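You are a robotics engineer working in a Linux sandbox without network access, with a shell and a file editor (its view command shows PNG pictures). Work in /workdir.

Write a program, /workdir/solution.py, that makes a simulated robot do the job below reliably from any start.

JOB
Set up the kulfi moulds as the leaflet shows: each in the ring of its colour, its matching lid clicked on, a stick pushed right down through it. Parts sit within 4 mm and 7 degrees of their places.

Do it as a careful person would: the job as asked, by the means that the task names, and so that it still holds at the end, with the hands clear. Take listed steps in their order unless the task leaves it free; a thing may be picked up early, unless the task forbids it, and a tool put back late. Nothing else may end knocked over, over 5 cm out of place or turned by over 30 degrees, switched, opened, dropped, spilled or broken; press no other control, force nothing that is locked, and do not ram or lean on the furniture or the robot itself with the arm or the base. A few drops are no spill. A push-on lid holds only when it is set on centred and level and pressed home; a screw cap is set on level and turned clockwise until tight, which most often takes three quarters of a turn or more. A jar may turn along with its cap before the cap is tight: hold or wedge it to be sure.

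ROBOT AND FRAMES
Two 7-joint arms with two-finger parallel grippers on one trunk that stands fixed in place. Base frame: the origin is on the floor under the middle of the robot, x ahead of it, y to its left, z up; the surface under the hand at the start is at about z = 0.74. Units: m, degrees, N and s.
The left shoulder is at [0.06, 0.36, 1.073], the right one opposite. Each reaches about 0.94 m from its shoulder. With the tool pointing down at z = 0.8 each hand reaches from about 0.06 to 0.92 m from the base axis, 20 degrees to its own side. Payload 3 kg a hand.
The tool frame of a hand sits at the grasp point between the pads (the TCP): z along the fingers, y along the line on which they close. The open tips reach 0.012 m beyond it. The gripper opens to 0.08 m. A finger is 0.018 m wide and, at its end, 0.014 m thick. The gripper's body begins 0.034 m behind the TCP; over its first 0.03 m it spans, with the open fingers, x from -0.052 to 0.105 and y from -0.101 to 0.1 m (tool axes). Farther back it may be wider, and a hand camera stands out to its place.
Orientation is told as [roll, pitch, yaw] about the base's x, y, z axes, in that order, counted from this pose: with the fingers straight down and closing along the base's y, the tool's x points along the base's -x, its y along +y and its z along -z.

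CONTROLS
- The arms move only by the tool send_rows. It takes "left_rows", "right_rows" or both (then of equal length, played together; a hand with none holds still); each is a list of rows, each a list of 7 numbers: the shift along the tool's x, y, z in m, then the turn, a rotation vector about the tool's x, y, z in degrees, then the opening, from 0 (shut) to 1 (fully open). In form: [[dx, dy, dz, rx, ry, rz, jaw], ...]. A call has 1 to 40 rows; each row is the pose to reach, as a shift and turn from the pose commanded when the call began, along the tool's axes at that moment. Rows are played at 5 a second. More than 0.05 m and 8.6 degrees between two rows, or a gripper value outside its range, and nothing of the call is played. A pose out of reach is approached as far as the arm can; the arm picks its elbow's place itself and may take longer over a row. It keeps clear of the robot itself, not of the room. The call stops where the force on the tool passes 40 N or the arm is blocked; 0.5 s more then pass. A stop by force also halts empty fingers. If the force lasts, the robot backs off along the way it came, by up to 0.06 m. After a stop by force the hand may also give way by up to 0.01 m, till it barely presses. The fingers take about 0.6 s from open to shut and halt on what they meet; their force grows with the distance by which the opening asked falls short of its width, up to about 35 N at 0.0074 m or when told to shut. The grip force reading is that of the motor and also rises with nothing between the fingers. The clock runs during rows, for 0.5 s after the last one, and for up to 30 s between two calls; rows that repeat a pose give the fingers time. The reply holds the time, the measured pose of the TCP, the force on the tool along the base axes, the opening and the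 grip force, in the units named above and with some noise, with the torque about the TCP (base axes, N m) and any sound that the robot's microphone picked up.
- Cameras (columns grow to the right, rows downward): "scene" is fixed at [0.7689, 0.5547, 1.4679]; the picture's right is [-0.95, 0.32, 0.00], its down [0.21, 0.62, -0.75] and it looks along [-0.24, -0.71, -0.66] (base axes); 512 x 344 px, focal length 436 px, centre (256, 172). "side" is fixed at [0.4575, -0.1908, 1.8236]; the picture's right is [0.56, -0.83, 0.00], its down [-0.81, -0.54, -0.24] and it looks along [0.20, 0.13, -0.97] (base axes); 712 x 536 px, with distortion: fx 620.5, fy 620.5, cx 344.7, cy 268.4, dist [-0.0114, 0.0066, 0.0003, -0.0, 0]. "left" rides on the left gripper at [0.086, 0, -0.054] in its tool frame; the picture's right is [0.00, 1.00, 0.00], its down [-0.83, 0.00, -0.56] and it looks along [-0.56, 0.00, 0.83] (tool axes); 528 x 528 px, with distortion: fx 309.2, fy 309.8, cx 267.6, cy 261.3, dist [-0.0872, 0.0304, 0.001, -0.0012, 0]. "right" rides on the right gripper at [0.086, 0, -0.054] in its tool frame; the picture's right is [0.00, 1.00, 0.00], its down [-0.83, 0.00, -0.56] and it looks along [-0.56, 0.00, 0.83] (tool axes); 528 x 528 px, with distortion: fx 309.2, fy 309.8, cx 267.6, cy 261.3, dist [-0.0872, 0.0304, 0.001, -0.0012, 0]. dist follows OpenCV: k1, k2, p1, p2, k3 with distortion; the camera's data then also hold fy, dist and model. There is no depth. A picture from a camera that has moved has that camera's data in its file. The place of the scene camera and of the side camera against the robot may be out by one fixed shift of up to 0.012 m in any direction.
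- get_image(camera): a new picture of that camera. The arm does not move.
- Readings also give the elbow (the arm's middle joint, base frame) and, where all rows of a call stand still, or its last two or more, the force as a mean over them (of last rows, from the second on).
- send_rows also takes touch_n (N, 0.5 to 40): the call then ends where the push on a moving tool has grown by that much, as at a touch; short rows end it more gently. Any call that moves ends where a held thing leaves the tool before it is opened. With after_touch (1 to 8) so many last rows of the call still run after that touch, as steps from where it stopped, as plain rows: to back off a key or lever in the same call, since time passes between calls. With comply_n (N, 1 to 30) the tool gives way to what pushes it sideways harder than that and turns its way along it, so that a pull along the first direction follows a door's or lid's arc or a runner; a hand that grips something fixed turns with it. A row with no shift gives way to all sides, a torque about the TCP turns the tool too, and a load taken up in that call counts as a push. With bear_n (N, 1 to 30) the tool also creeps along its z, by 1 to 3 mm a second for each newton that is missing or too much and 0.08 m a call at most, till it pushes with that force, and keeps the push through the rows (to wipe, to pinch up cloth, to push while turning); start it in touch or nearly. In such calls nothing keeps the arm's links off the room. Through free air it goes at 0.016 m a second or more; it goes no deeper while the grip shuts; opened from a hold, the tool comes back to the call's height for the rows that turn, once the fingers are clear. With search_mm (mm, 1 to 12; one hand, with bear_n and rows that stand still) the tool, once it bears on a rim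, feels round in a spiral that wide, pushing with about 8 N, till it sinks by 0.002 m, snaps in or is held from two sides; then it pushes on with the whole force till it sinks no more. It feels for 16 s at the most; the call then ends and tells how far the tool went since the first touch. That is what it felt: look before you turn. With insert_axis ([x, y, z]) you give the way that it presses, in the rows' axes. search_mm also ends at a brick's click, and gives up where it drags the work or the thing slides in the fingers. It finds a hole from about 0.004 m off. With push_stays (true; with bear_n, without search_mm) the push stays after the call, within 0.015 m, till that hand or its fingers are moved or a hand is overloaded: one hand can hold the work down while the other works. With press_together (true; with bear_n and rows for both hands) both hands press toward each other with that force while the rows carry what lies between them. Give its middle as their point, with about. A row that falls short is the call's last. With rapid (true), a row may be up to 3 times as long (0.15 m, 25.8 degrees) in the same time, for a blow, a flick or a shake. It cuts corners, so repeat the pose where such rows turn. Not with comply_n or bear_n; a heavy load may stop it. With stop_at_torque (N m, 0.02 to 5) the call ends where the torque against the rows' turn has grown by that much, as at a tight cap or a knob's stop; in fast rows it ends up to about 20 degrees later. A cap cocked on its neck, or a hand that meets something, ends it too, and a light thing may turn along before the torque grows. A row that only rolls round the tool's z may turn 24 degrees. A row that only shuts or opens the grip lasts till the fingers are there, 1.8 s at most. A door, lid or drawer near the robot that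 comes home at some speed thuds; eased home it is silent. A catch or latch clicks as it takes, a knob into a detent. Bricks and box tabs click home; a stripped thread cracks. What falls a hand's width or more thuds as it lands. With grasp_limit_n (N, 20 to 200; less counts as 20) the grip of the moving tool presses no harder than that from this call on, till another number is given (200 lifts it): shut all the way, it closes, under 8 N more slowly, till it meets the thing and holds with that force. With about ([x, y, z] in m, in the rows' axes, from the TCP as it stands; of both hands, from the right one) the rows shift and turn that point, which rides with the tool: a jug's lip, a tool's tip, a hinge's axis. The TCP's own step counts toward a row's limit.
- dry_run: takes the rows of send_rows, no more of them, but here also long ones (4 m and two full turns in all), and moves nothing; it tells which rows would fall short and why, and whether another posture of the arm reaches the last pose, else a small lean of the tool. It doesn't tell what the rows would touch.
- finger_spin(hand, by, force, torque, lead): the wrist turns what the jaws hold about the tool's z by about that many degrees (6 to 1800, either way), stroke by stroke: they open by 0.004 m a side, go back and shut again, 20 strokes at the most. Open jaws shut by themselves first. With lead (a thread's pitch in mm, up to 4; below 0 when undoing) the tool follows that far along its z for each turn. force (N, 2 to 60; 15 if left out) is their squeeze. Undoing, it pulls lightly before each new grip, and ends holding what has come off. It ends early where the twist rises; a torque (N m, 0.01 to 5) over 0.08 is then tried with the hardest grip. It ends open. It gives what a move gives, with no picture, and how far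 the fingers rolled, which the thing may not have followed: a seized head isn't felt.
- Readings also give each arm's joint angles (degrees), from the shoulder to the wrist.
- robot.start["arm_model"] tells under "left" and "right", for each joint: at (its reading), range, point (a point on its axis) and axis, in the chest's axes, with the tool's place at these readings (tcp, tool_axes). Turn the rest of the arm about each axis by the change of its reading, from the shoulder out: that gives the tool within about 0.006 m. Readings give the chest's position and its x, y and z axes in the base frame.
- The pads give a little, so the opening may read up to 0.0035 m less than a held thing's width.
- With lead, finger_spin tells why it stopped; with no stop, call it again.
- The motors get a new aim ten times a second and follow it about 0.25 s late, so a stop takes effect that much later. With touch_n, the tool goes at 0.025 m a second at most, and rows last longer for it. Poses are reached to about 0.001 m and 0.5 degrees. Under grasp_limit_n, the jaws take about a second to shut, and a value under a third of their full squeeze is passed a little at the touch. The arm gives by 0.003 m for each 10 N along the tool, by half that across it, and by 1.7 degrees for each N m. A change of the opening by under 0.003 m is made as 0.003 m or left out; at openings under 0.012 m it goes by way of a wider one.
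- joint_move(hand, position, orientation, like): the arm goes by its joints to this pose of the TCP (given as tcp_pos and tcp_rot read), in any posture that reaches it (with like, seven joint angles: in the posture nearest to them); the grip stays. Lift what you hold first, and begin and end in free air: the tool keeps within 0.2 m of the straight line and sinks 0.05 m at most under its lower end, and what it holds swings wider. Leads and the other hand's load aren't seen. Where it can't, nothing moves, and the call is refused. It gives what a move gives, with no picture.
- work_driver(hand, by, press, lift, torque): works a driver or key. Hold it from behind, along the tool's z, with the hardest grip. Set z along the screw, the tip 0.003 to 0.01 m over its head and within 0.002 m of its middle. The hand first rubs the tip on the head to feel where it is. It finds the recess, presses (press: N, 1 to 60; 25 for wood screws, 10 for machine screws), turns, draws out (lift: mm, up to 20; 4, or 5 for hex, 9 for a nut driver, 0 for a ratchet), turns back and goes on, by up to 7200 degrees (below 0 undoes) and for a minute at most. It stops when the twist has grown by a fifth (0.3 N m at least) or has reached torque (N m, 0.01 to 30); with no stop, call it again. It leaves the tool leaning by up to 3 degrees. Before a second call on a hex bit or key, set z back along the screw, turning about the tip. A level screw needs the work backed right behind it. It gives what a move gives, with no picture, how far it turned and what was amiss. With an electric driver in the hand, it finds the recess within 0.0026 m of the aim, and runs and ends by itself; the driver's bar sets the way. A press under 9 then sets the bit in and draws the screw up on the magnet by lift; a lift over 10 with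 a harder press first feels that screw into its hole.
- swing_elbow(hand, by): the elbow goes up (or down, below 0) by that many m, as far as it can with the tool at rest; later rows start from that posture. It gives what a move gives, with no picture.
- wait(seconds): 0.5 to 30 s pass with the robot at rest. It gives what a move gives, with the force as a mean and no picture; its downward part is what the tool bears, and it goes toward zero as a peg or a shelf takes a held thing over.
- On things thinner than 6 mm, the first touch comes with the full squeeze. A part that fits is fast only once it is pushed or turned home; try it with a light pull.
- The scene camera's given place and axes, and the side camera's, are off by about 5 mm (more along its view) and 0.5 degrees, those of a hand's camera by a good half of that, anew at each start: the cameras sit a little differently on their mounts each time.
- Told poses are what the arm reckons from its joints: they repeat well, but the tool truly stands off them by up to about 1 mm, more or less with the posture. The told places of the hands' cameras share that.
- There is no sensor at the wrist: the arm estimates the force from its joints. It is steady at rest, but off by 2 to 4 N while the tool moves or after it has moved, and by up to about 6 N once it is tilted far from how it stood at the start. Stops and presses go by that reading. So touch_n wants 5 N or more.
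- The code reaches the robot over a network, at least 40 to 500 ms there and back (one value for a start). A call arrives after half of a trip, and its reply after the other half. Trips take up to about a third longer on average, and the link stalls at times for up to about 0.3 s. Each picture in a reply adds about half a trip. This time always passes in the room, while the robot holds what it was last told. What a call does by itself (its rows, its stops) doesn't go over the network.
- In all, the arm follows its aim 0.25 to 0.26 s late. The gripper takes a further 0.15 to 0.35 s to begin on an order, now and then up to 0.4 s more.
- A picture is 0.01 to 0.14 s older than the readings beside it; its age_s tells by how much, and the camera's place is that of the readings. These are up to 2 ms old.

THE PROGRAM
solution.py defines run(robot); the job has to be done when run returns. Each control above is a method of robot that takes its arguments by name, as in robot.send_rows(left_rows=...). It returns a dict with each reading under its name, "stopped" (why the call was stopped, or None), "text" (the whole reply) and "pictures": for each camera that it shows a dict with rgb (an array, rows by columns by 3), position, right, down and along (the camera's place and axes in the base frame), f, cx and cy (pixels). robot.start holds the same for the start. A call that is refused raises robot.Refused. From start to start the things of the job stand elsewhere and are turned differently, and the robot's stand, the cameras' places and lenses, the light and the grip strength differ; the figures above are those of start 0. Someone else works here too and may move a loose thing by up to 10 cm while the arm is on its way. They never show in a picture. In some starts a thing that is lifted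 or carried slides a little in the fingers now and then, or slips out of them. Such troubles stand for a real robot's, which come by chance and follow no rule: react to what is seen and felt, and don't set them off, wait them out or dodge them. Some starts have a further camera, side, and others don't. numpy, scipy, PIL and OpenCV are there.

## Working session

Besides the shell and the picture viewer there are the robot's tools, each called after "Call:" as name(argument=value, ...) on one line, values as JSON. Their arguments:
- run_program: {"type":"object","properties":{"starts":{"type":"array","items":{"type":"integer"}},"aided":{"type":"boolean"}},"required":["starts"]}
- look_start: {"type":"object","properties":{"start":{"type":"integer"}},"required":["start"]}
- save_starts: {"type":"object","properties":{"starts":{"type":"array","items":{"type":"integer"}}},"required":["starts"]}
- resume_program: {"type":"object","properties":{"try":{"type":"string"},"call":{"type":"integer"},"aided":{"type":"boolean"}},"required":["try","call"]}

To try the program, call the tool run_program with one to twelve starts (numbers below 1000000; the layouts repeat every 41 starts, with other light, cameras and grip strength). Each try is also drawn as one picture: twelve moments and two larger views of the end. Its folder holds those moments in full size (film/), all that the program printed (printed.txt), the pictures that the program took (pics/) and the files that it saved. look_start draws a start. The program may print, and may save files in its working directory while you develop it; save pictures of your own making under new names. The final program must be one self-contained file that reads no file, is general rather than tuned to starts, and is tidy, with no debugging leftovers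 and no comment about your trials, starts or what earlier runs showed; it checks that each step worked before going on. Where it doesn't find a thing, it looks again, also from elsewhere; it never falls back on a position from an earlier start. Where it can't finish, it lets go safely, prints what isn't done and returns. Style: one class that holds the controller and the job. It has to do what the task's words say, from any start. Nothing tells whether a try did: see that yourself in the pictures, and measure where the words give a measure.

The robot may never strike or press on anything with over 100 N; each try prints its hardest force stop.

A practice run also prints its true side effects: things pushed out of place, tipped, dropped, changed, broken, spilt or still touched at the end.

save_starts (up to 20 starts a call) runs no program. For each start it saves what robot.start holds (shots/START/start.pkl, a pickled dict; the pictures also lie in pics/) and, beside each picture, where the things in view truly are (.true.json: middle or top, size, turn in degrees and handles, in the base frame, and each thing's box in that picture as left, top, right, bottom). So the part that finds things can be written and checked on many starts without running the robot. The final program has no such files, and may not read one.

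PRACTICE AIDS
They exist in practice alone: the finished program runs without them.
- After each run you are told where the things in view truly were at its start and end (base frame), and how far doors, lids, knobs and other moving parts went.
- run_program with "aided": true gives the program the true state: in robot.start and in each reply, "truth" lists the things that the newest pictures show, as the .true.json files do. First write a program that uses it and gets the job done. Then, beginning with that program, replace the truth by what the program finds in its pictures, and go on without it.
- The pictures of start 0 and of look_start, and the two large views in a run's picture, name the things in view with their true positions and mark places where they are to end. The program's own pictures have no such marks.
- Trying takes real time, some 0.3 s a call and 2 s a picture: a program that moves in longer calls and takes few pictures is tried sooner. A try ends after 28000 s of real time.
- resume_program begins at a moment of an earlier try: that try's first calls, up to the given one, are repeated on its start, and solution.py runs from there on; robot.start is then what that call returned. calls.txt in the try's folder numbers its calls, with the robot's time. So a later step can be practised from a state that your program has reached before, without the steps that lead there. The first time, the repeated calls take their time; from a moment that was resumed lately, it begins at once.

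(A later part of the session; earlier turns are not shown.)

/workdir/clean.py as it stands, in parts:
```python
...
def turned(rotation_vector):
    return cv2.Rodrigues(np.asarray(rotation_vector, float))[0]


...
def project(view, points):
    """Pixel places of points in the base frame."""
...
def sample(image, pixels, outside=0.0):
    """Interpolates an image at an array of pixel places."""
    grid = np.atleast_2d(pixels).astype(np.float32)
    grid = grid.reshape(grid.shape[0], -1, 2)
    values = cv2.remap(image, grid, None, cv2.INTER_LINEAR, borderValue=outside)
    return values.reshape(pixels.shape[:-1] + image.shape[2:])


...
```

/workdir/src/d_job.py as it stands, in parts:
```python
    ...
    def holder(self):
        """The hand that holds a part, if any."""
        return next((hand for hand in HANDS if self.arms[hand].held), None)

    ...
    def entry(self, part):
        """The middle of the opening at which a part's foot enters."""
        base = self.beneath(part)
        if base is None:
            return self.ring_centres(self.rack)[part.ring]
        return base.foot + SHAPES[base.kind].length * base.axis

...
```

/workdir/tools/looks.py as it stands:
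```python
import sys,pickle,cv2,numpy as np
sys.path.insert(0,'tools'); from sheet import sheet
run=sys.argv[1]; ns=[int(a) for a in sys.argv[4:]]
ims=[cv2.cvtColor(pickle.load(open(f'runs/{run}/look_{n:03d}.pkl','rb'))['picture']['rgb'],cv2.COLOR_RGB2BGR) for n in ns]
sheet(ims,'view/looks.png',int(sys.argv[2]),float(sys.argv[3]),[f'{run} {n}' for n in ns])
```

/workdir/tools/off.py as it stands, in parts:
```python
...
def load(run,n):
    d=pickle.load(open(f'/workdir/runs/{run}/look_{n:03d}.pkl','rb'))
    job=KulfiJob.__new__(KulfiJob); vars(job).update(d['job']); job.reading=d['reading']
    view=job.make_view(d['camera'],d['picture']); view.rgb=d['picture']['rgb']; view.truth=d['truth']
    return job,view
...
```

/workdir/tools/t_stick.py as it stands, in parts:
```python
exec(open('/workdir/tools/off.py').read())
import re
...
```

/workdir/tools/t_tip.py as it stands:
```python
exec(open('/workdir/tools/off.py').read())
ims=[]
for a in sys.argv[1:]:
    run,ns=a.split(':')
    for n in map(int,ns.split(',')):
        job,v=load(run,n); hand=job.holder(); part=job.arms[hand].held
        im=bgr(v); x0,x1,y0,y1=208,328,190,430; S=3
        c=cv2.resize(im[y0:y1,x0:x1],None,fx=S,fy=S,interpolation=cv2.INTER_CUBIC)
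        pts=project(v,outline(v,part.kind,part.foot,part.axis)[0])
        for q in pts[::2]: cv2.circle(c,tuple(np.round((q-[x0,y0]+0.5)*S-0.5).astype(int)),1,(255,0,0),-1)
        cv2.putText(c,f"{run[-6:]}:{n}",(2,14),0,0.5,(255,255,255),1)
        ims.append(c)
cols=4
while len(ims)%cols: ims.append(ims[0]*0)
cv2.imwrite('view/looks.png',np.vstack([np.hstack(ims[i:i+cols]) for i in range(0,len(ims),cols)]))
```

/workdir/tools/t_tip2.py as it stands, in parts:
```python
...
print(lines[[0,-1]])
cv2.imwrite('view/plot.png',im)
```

```bash
cd /workdir; L() { cut -c1-220; }; echo == 16; grep -B3 -A12 slipped runs/011_start16/log.txt | grep -v " look " | L; echo ...; awk '/PLAN yellow ring.s lid/{f=1} f' runs/011_start16/log.txt | L | head -44; echo == 15;  grep -B3 -A12 slipped runs/011_start15/log.txt | L
```

```text
== 16
  57.8  send l 5 [0.6392, 0.3186, 0.8128] [-0.1, 0.0] F [-0.6, -0.5, 2.7] w 0.0416 19.6 q [-6.0, 30.0, 10.0, 120.0, -10.0, 31.0, 11.0]    
  59.2  send l 4 [0.6388, 0.3183, 0.8271] [-0.1, 0.0] F [1.0, -0.5, -1.3] w 0.0416 19.7 q [-7.0, 28.0, 10.0, 120.0, -10.0, 32.0, 11.0] foot [0.6386, 0.3185, 0.7633]   
  60.7  send l 5 [0.6383, 0.3184, 0.9175] [-0.1, 0.2] F [0.9, 0.2, -0.6] w 0.0297 0.0 q [-8.0, 17.0, 13.0, 121.0, -5.0, 42.0, 8.0]   STOP stopped in row 5 (left hand): the held thing left the tool; the commanded pose is 
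  60.7 SETBACK the green ring's mould slipped out of the fingers
  62.5  send l 6 [0.6515, 0.3284, 0.9387] [36.0, 0.0] F [0.7, -0.8, -0.1] w 0.0799 0.2 q [-4.0, 17.0, 7.0, 117.0, -3.0, 46.0, 41.0]    
  65.5  send l 12 [0.6405, 0.3166, 0.9794] [-44.2, 0.3] F [1.3, -1.0, 0.0] w 0.0799 0.1 q [-12.0, 12.0, 16.0, 118.0, -4.0, 50.0, -37.0]    
  68.6  send l 12 [0.6277, 0.3049, 0.9387] [-124.1, -0.2] F [0.3, -0.2, -0.1] w 0.0799 0.1 q [-18.0, 15.0, 24.0, 122.0, -9.0, 45.0, -112.0]    
SEARCHED green ring's mould loose [0.639, 0.3804, 0.7678] lean 86 az 68 err [-1.0, 0.4, 0.8] true tilt 86 15s
PLAN green ring's mould left BASE depth 0.037 yaw 68 tilt 0 pitch 86   0.2s
  74.0  send l 17 [0.6331, 0.3475, 0.8942] [1.9, -0.2] F [1.6, -0.8, 0.4] w 0.0651 0.0 q [-4.0, 19.0, 5.0, 122.0, -2.0, 40.0, 5.0]    
  76.6  send l 10 [0.6345, 0.3708, 0.8713] [68.4, -0.1] F [0.6, -1.3, 0.0] w 0.0651 0.1 q [5.0, 22.0, -6.0, 122.0, 4.0, 37.0, 65.0]    
SIGHT True support 0.96 green ring's mould loose [0.6394, 0.3808, 0.7676] lean 87 az 69 err [-0.6, 0.8, 0.6] true tilt 86
...
PLAN yellow ring's lid right top depth 0.0115 yaw 0 tilt 0 pitch 0   0.1s
 310.1  send r 5 [0.721, -0.1159, 0.8759] [0.0, 0.3] F [-0.5, -0.2, -0.8] w 0.0365 0.1 q [157.0, -60.0, -120.0, 86.0, -55.0, 66.0, 47.0]    
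 311.0  send r 2 [0.7211, -0.1159, 0.8751] [0.1, -0.2] F [-0.2, 0.4, -1.6] w 0.0365 0.1 q [158.0, -61.0, -120.0, 85.0, -55.0, 66.0, 47.0]    
 311.0  look 53 right
SIGHT True support 0.95 yellow ring's lid loose [0.7205, -0.1147, 0.7617] lean 0 az 0 err [0.5, 0.3, 0.7] true tilt 0
 312.9  send r 6 [0.72, -0.1145, 0.815] [0.1, -0.2] F [-0.3, 0.3, 0.3] w 0.0365 0.1 q [160.0, -65.0, -124.0, 84.0, -58.0, 63.0, 48.0]    
 312.9  look 54 right
SIGHT True support 0.98 yellow ring's lid loose [0.7208, -0.1147, 0.7617] lean 0 az 0 err [0.8, 0.3, 0.7] true tilt 0
 316.2  send r 13 [0.721, -0.1146, 0.7753] [0.1, -0.2] F [0.2, 0.3, 0.0] w 0.0365 0.0 q [160.0, -71.0, -124.0, 82.0, -63.0, 62.0, 49.0]  7.0  
 318.1  send r 5 [0.7211, -0.1146, 0.7742] [0.1, -0.2] F [0.5, -1.1, 0.0] w 0.0138 34.2 q [160.0, -71.0, -124.0, 82.0, -63.0, 62.0, 49.0]    
 319.5  send r 4 [0.7208, -0.1147, 0.7902] [0.1, -0.2] F [0.7, 0.1, 0.5] w 0.0138 33.7 q [159.0, -69.0, -123.0, 83.0, -62.0, 63.0, 49.0] foot [0.7205, -0.1148, 0.765]   
 321.4  send r 6 [0.7203, -0.1148, 0.8951] [0.1, -0.2] F [-0.2, -0.1, -0.5] w 0.0138 33.9 q [156.0, -62.0, -116.0, 85.0, -57.0, 70.0, 48.0] foot [0.72, -0.1147, 0.8699]   
 323.2  send r 7 [0.659, 0.0231, 0.9165] [35.3, -0.2] F [-0.2, -3.0, -0.5] w 0.0138 33.8 q [164.0, -81.0, -92.0, 81.0, -81.0, 89.0, 30.0] foot [0.6588, 0.0228, 0.8913]   
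 323.2 SETBACK the arm fell short
 324.0  send r 2 [0.6588, 0.0232, 0.9171] [35.2, -0.1] F [0.2, -0.9, 0.2] w 0.0138 33.5 q [164.0, -83.0, -91.0, 81.0, -83.0, 91.0, 30.0] foot [0.6586, 0.023, 0.8919]   
 324.0 SETBACK the arm fell short
 324.9  send r 2 [0.6578, 0.0241, 0.9168] [35.7, -0.1] F [1.0, -2.2, -0.6] w 0.0138 33.9 q [164.0, -83.0, -91.0, 81.0, -83.0, 91.0, 29.0] foot [0.6577, 0.0238, 0.8916]   
 324.9 SETBACK the arm fell short
ASIDE yellow ring's lid
 328.3  send r 14 [0.4253, -0.0495, 0.8954] [130.5, -0.3] F [0.3, 1.5, -0.6] w 0.0138 34.1 q [135.0, -80.0, -88.0, 134.0, -82.0, 84.0, -41.0] foot [0.4256, -0.0497, 0.8702]   
 329.8  send r 5 [0.425, -0.0492, 0.7997] [130.4, 0.1] F [1.2, 0.8, -1.0] w 0.0138 33.9 q [138.0, -84.0, -101.0, 134.0, -93.0, 78.0, -40.0] foot [0.4252, -0.0492, 0.7745]   
 332.5  send r 12 [0.4255, -0.0492, 0.7653] [130.4, 0.1] F [-0.1, 0.3, 0.8] w 0.0138 33.6 q [140.0, -82.0, -106.0, 132.0, -95.0, 72.0, -39.0] foot [0.4257, -0.0492, 0.7401] 6.0 STOP stopped in row 11 (right hand): the fo
 334.1  send r 3 [0.4255, -0.0492, 0.7653] [130.4, 0.1] F [-0.2, 0.3, 0.4] w 0.0356 0.1 q [140.0, -82.0, -106.0, 132.0, -95.0, 72.0, -39.0]    
 336.0  send r 7 [0.4254, -0.0492, 0.8357] [130.4, 0.1] F [0.6, -0.8, -0.8] w 0.0356 0.1 q [137.0, -78.0, -97.0, 134.0, -87.0, 76.0, -40.0]    
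 336.0  look 55 right
SIGHT True support 0.95 yellow ring's lid loose [0.4262, -0.0496, 0.7526] lean 0 az 0 err [-0.8, 0.4, 0.7] true tilt 0
PLAN yellow ring's lid right top depth 0.0115 yaw 40 tilt 0 pitch 0   0.1s
 337.2  send r 2 [0.4257, -0.0496, 0.8536] [130.4, 0.1] F [-0.2, 1.0, -0.3] w 0.0356 0.1 q [136.0, -77.0, -95.0, 135.0, -85.0, 77.0, -41.0]    
 340.6  send r 14 [0.426, -0.0492, 0.8653] [40.0, -0.4] F [-0.9, 0.3, -0.4] w 0.0356 0.1 q [137.0, -73.0, -94.0, 134.0, -81.0, 76.0, 49.0]    
 340.6  look 56 right
SIGHT True support 0.95 yellow ring's lid loose [0.4272, -0.0496, 0.7526] lean 0 az 0 err [0.2, 0.4, 0.7] true tilt 0
 342.3  send r 5 [0.4275, -0.0497, 0.8063] [40.1, 0.2] F [0.3, -0.4, -0.6] w 0.0356 0.1 q [139.0, -76.0, -102.0, 133.0, -88.0, 71.0, 50.0]    
 342.3  look 57 right
SIGHT True support 0.99 yellow ring's lid loose [0.4272, -0.0492, 0.7526] lean 0 az 0 err [0.2, 0.8, 0.7] true tilt 0
 345.6  send r 13 [0.4272, -0.0496, 0.766] [40.1, 0.2] F [-1.9, 0.0, -0.1] w 0.0356 0.0 q [141.0, -77.0, -108.0, 132.0, -92.0, 68.0, 51.0]  7.0  
 347.5  send r 5 [0.4272, -0.0496, 0.7659] [40.1, 0.2] F [-1.9, 0.0, -0.1] w 0.0138 33.8 q [141.0, -77.0, -108.0, 132.0, -92.0, 68.0, 51.0]    
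 348.9  send r 4 [0.4267, -0.0493, 0.7808] [40.1, 0.2] F [1.2, 0.2, -1.3] w 0.0138 33.9 q [140.0, -76.0, -106.0, 132.0, -90.0, 69.0, 51.0] foot [0.4269, -0.0491, 0.7549]   
 350.7  send r 6 [0.4273, -0.0493, 0.8821] [40.1, 0.2] F [-0.9, 2.1, -1.3] w 0.0138 33.8 q [136.0, -73.0, -92.0, 134.0, -79.0, 76.0, 48.0] foot [0.4275, -0.0491, 0.8562]   
 353.6  send r 9 [0.6397, 0.0362, 0.9186] [40.1, 0.2] F [-1.0, -0.2, 0.5] w 0.0138 33.6 q [164.0, -82.0, -91.0, 84.0, -82.0, 89.0, 28.0] foot [0.6399, 0.0364, 0.8927]   
 353.6 SETBACK the arm fell short
 355.2  send r 2 [0.6397, 0.0362, 0.9186] [40.1, 0.2] F [-1.0, -0.1, 0.4] w 0.0138 34.4 q [164.0, -82.0, -91.0, 84.0, -82.0, 89.0, 28.0] foot [0.6399, 0.0364, 0.8927]   
 355.2 SETBACK the arm fell short
 356.1  send r 2 [0.6397, 0.0361, 0.9186] [40.1, 0.2] F [-1.0, -0.1, 0.5] w 0.0138 33.9 q [164.0, -82.0, -91.0, 84.0, -82.0, 89.0, 28.0] foot [0.6399, 0.0363, 0.8927]   
 356.1 SETBACK the arm fell short
== 15
 119.0  send l 4 [0.8351, 0.1811, 0.8285] [-40.1, 7.0] F [2.4, -0.5, 0.4] w 0.0424 17.1 q [2.0, 62.0, 18.0, 61.0, -15.0, 53.0, -22.0] foot [0.835, 0.1809, 0.7633]   
 120.8  send l 5 [0.8354, 0.1817, 0.9189] [-40.0, 7.0] F [0.9, -1.2, -0.4] w 0.0424 16.7 q [1.0, 55.0, 19.0, 61.0, -13.0, 60.0, -22.0] foot [0.8353, 0.1815, 0.8537]   
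 122.5  send l 7 [0.7603, 0.1125, 0.9183] [-40.0, 7.1] F [1.9, -0.3, 1.4] w 0.0167 0.0 q [2.0, 42.0, 22.0, 84.0, -15.0, 50.0, -13.0]   STOP stopped in row 4 (left hand): the held thing left the tool; the commanded pose i
 122.5 SETBACK the red ring's mould slipped out of the fingers
 125.1  send l 10 [0.7761, 0.1186, 0.9391] [20.6, -0.1] F [-0.3, 0.5, 0.0] w 0.08 0.1 q [12.0, 46.0, 9.0, 69.0, -7.0, 65.0, 42.0]    
 125.1  look 23 left
 128.4  send l 12 [0.7619, 0.1103, 0.9794] [-59.7, 0.1] F [3.3, -0.3, -1.2] w 0.08 0.0 q [5.0, 43.0, 22.0, 71.0, -16.0, 69.0, -32.0]    
 128.4  look 24 left
 131.6  send l 12 [0.7475, 0.1017, 0.9386] [-139.3, -0.1] F [0.8, -0.6, 2.8] w 0.08 0.1 q [-4.0, 47.0, 36.0, 76.0, -28.0, 66.0, -105.0]    
 131.6  look 25 left
 135.2  send l 4 [0.8219, 0.1277, 0.9381] [-136.0, 0.1] F [0.0, 1.3, 0.4] w 0.08 0.1 q [4.0, 64.0, 31.0, 42.0, -28.0, 79.0, -111.0]    
 135.2  look 26 left
 138.4  send l 12 [0.8218, 0.1428, 0.9796] [-55.9, -0.1] F [1.2, -1.6, 0.6] w 0.08 0.0 q [7.0, 60.0, 21.0, 41.0, -18.0, 82.0, -35.0]    
 138.4  look 27 left
 141.6  send l 12 [0.8288, 0.1518, 0.939] [24.2, -0.1] F [1.1, 0.2, 0.8] w 0.08 0.0 q [11.0, 61.0, 10.0, 43.0, -9.0, 77.0, 42.0]    
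 141.6  look 28 left
```

```bash
cd /workdir; sed -i 's/x0,x1,y0,y1=208,328,190,430; S=3/x0,x1,y0,y1=218,318,190,500; S=3/' tools/t_tip.py; python3 tools/t_tip.py 011_start17:91,92,93,86 ; cp view/looks.png view/tip.png; python3 tools/looks.py 011_start15 3 0.8 26 27 28; grep -E "SEARCHED" runs/011_start15/log.txt; grep -A30 HANDOVER runs/011_start16/log.txt | grep -E "send|HAND|SIGHT|PLAN|GRIP" | cut -c1-175
```

```text
SEARCHED red ring's mould loose [0.8487, 0.1358, 0.7677] lean 85 az -11 err [-0.3, -1.2, 0.7] true tilt 85 21s
HANDOVER
  87.8  send l 5 [0.6351, 0.3704, 0.8872] [67.8, -0.1] F [1.0, -0.6, -1.2] w 0.034 17.6 q [4.0, 20.0, -5.0, 122.0, 3.0, 39.0, 65.0] foot [0.6247, 0.3449, 0.8823]   
  91.2  send l 14 [0.5321, 0.1351, 0.9257] [-32.2, 27.8] F [0.8, -1.1, -0.2] w 0.034 17.1 q [-11.0, 6.0, 36.0, 150.0, 4.0, -2.0, -12.0] foot [0.5135, 0.1468, 0.9084]   
  93.6  send l 9 [0.4682, -0.0009, 0.95] [-90.1, 44.1] F [1.5, -0.3, -1.3] w 0.034 17.8 q [-48.0, 42.0, 80.0, 144.0, -6.0, 8.0, -62.0] foot [0.4683, 0.0154, 0.9273]   
  96.8  send r 13 [0.4625, -0.1218, 1.045] [83.6, 40.8] F [-1.5, 0.5, -0.1] w 0.064 0.1 q [66.0, -24.0, -42.0, 150.0, 37.0, 32.0, -89.0]    
  97.8  send r 2 [0.4685, -0.0992, 1.0444] [90.0, 44.2] F [-0.1, -0.5, 0.4] w 0.064 0.2 q [74.0, -21.0, -48.0, 146.0, 43.0, 36.0, -98.0]    
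SIGHT True support 0.75 green ring's mould held [0.4693, -0.0069, 0.9511] lean 40 az -89 err [0.3, 5.1, -1.9] true tilt 41
  99.6  send r 6 [0.4695, -0.0484, 1.0024] [89.9, 44.2] F [-0.5, 0.8, -0.1] w 0.064 0.0 q [85.0, -9.0, -53.0, 142.0, 62.0, 35.0, -110.0]    
SIGHT True support 0.81 green ring's mould held [0.469, -0.0083, 0.9516] lean 40 az -89 err [0.0, 3.7, -1.4] true tilt 41
 102.7  send r 12 [0.4696, -0.0251, 0.9713] [90.0, 44.2] F [-0.4, -0.2, -0.2] w 0.064 0.1 q [87.0, 1.0, -53.0, 139.0, 75.0, 38.0, -118.0]  7.0  
 105.2  send r 5 [0.4699, -0.0252, 0.9713] [89.9, 44.2] F [-0.5, -1.1, 1.5] w 0.0392 19.4 q [87.0, 1.0, -53.0, 139.0, 75.0, 38.0, -118.0]    
 106.8  send l 3 [0.4684, -0.0005, 0.9495] [-90.1, 44.1] F [-0.1, -1.7, -0.8] w 0.0659 0.0 q [-48.0, 42.0, 80.0, 144.0, -6.0, 8.0, -62.0]    
 109.3  send l 10 [0.4689, 0.0548, 1.0071] [-90.1, 44.1] F [0.6, -2.3, -2.2] w 0.0659 0.1 q [-69.0, 43.0, 96.0, 147.0, -8.0, 18.0, -61.0]    
 112.5  send l 13 [0.4047, 0.4216, 1.0473] [-6.4, 3.3] F [1.1, -0.7, -0.4] w 0.0659 0.0 q [-140.0, 52.0, 133.0, 155.0, -38.0, 68.0, 15.0]    
 113.5  send l 2 [0.4002, 0.4498, 1.0505] [-0.1, -0.1] F [1.6, -0.6, 0.3] w 0.0659 0.1 q [-142.0, 51.0, 132.0, 152.0, -37.0, 72.0, 17.0]    
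 119.3  send r 11 [0.6511, -0.0271, 0.917] [29.8, 0.3] F [0.7, -0.1, 0.3] w 0.04 22.0 q [76.0, 51.0, -59.0, 94.0, 48.0, 64.0, -26.0] foot [0.6501, -0.028, 0.8565]   
 120.3  send r 2 [0.65, -0.0275, 0.9036] [29.9, 0.3] F [-0.9, 0.4, 0.3] w 0.04 22.5 q [75.0, 51.0, -58.0, 94.0, 48.0, 62.0, -27.0] foot [0.649, -0.0284, 0.8431]   
GRIP green ring's mould support 0.72 dfoot [3.1, 2.1, -1.4] dpitch 2.4 lean 2.2 err [-0.1, 0.8, 1.2] true tilt 3
 121.8  send r 4 [0.6534, -0.029, 0.8639] [30.4, 2.7] F [1.2, 0.9, 0.5] w 0.04 21.4 q [74.0, 54.0, -56.0, 96.0, 53.0, 57.0, -30.0] foot [0.6505, -0.0279, 0.8047]   
GRIP green ring's mould support 0.75 dfoot [0.0, 0.0, 0.1] dpitch 0.4 lean 0.0 err [-0.2, 1.2, 0.5] true tilt 2
 125.5  send r 16 [0.6537, -0.0288, 0.8153] [30.4, 2.6] F [0.0, -0.2, -0.9] w 0.04 21.7 q [71.0, 58.0, -51.0, 94.0, 55.0, 53.0, -31.0] foot [0.6506, -0.0278, 0.756] 6.0 STOP s
 127.0  send r 3 [0.6537, -0.0287, 0.8153] [30.4, 2.6] F [0.0, 0.0, -0.9] w 0.0559 0.0 q [71.0, 58.0, -51.0, 94.0, 55.0, 53.0, -31.0]    
 129.0  send r 7 [0.6538, -0.0281, 0.8851] [30.4, 2.6] F [0.0, -0.5, -1.0] w 0.0559 0.1 q [75.0, 52.0, -56.0, 96.0, 51.0, 58.0, -29.0]    
PLAN yellow ring's mould right top depth 0.024 yaw 70 tilt 0 pitch 0   0.8s
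```

View /workdir/view/tip.png

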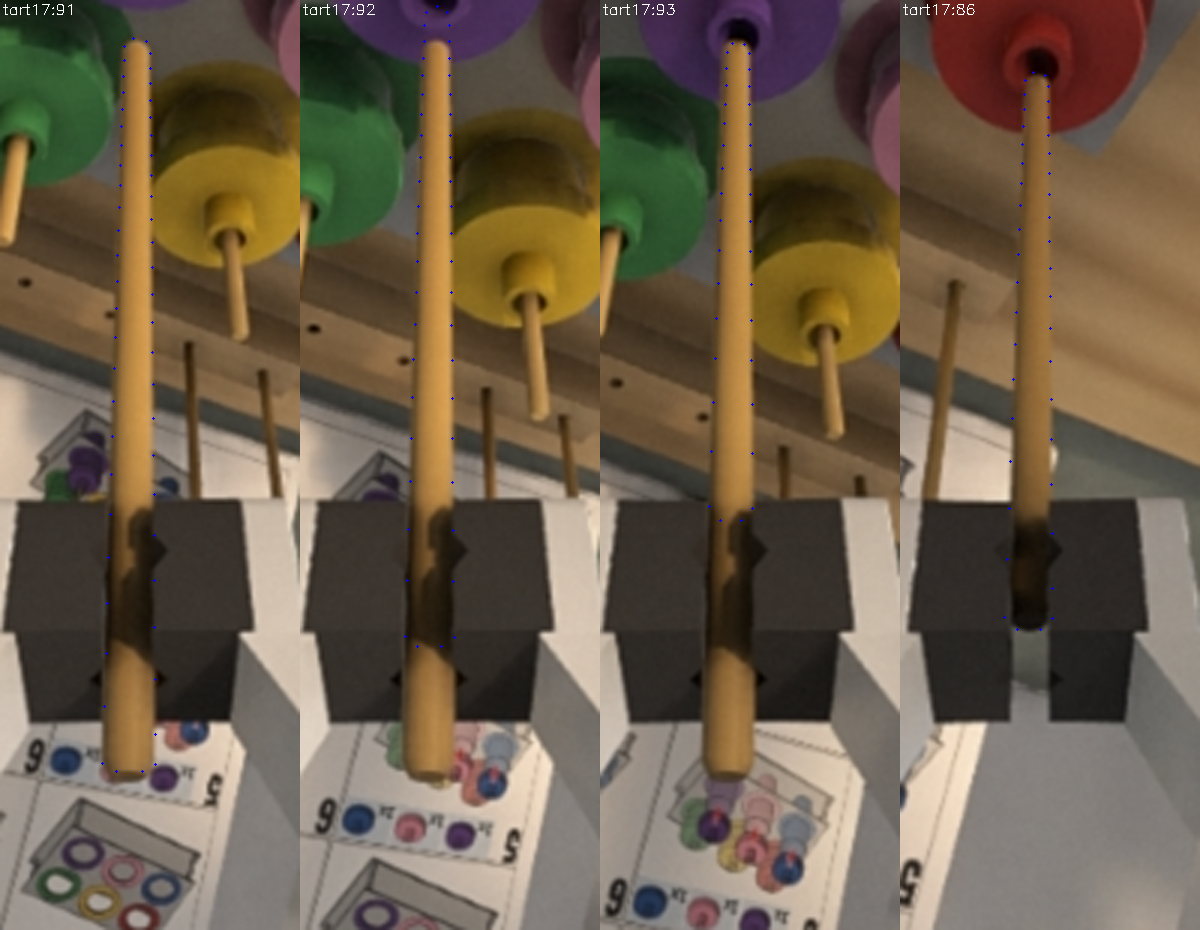

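View /workdir/view/looks.png

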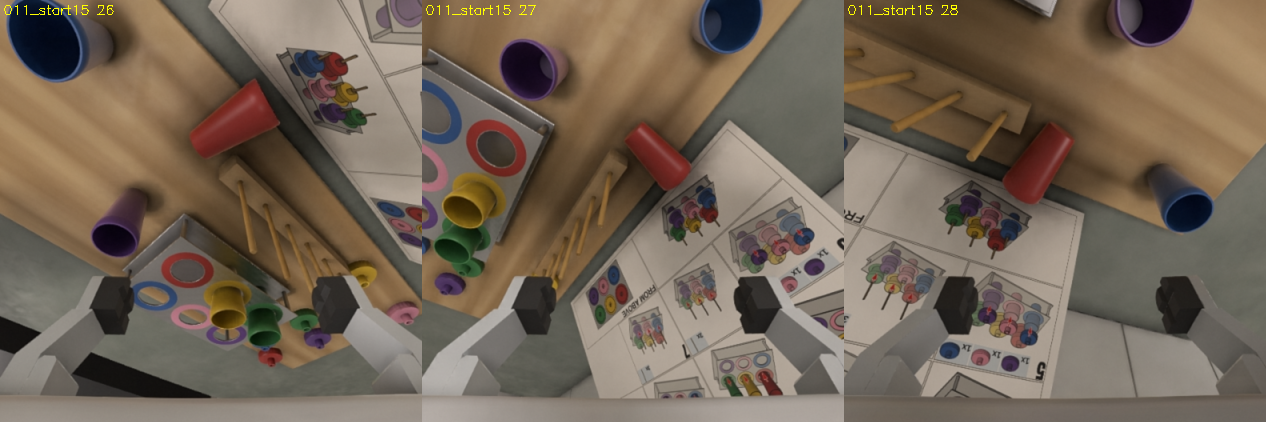

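```bash
cd /workdir; grep -c swing runs/01[01]*/calls.txt | tr '\n' ' '; echo; grep -E "CHANGED" runs/01[01]*/log.txt | grep -v stick | cut -c1-200; grep -h -A1 "slipped" runs/011_start21/log.txt | head -3| cut -c1-150; grep -B3 "slipped" runs/011_start21/log.txt | cut -c1-100; grep SEARCHED runs/011_start21/log.txt
cat > tools/t_tip3.py <<'E'
exec(open('/workdir/tools/off.py').read())
im=np.full((6*150,1500,3),255,np.uint8); rng=np.random.default_rng(0)
for k in range(6):
  for c in (0,1,2):
    for lev in (0,10,20): cv2.line(im,(c*500,k*150+145-int(lev*2.3)),(c*500+490,k*150+145-int(lev*2.3)),(200,200,200))
    for a in (-10,0,10): cv2.line(im,(c*500+250+a*12,k*150),(c*500+250+a*12,k*150+145),(200,200,200))
for run in sorted(glob.glob('runs/011*')+glob.glob('runs/010_start[47]')):
    L=open(run+'/log.txt').read().split('\n'); seen={}; name=None
    for i,l in enumerate(L):
        if l.startswith('PLAN'): name=l.split()[1] if 'stick' in l else None
        if name and ' look ' in l and L[i+1].startswith(('SWING','GRIP')):
            seen[name]=seen.get(name,0)+1
            n=int(l.split()[2]); job,v=load(run[5:],n); part=job.arms[job.holder()].held
            inside=part.foot[2]<0.846; c=2 if inside else 0 if seen[name]==1 else 1
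            tip=(job.entry(part) if inside else part.foot)+0.0025*v.tool[:,0]
            ang=np.arange(-20,20,0.15); pts=np.array([v.tcp+turned(np.radians(a)*v.tool[:,1])@(tip-v.tcp) for a in ang])
            lines=project(v,pts)
            prof=np.mean([sample(v.features,lines+[s,0.0]) for s in(-1.5,0,1.5)],axis=0)
            prof=60*prof[:,:2]/(prof[:,2:]+5)
            st=np.linalg.norm(prof[6:]-prof[:-6],axis=1)
            k=job.order.index(name)
            cv2.polylines(im,[np.column_stack([c*500+250+ang[3:-3]*12,k*150+145-np.minimum(st,60)*2.3]).astype(np.int32)],False,tuple(int(x) for x in rng.integers(0,200,3))); cv2.putText(im,name,(5,k*150+15),0,0.5,(0,0,0))
cv2.imwrite('view/plot.png',im)
E
python3 tools/t_tip3.py
```

```text
runs/010_start1/calls.txt:1 runs/010_start2/calls.txt:0 runs/010_start4/calls.txt:0 runs/010_start5/calls.txt:42 runs/010_start6/calls.txt:1 runs/010_start7/calls.txt:0 runs/010_start8/calls.txt:0 runs/010_start9/calls.txt:5 runs/011_start10/calls.txt:0 runs/011_start11/calls.txt:0 runs/011_start12/calls.txt:0 runs/011_start13/calls.txt:0 runs/011_start14/calls.txt:3 runs/011_start15/calls.txt:0 runs/011_start16/calls.txt:9 runs/011_start17/calls.txt:0 runs/011_start18/calls.txt:0 runs/011_start19/calls.txt:0 runs/011_start20/calls.txt:0 runs/011_start21/calls.txt:12 
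runs/010_start2/log.txt:  CHANGED loose [0.6567, -0.2704, 0.749] -> green ring's lid loose [0.6658, -0.3374, 0.7617] lean 0 az 0 err [-0.2, 0.6, 0.7] true tilt 0
runs/010_start5/log.txt:  CHANGED loose [0.6991, 0.0339, 0.8573] -> yellow ring's mould lost [0.703, 0.0035, 0.8357] lean 125 az -83 err [4.0, 14.5, 40.7] true tilt 13
runs/010_start6/log.txt:  CHANGED loose [0.6723, -0.1173, 0.749] -> green ring's lid loose [0.5941, -0.1282, 0.7617] lean 0 az 0 err [-0.9, 0.8, 0.7] true tilt 0
runs/011_start14/log.txt:  CHANGED loose [0.575, 0.2042, 0.749] -> yellow ring's mould loose [0.6019, 0.1805, 0.7865] lean 0 az 0 err [0.9, -1.5, 0.5] true tilt 0
runs/011_start20/log.txt:  CHANGED loose [0.7443, 0.2308, 0.749] -> red ring's mould loose [0.7241, 0.1768, 0.7865] lean 0 az 0 err [-0.9, 0.8, -0.5] true tilt 1
runs/011_start21/log.txt:  CHANGED loose [0.5657, 0.0301, 0.749] -> yellow ring's mould lost [0.5657, 0.0301, 0.7865] lean 0 az 0 err [-106.3, -60.9, 18.5] true tilt 84
 533.5 SETBACK the purple ring's lid slipped out of the fingers
 536.8  send r 12 [0.6652, -0.4692, 0.9394] [-88.7, 0.2] F [-0.8, 1.1, -0.5] w 0.0796 0.1 q [-126.0, -58.0, 101.0, 107.0, 61.0, 72.0, 43.0]    
 529.9  send r 5 [0.6646, -0.4516, 0.7753] [-10.0, 0.0] F [-0.6, 1.7, 0.1] w 0.0133 42.5 q [-137.0, 
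 531.5  send r 4 [0.6646, -0.4522, 0.7901] [-10.0, 0.0] F [0.3, 0.8, -1.0] w 0.0133 43.1 q [-136.0, 
 533.5  send r 5 [0.6647, -0.4518, 0.8828] [-10.0, 0.0] F [0.5, 0.5, -0.6] w 0.0 32.7 q [-130.0, -52
 533.5 SETBACK the purple ring's lid slipped out of the fingers
SEARCHED yellow ring's mould loose [0.6719, 0.0906, 0.7684] lean 84 az 30 err [-0.1, -0.4, 0.4] true tilt 84 34s
SEARCHED purple ring's lid loose [0.664, -0.4523, 0.7622] lean 0 az 63 (no truth) 12s
```

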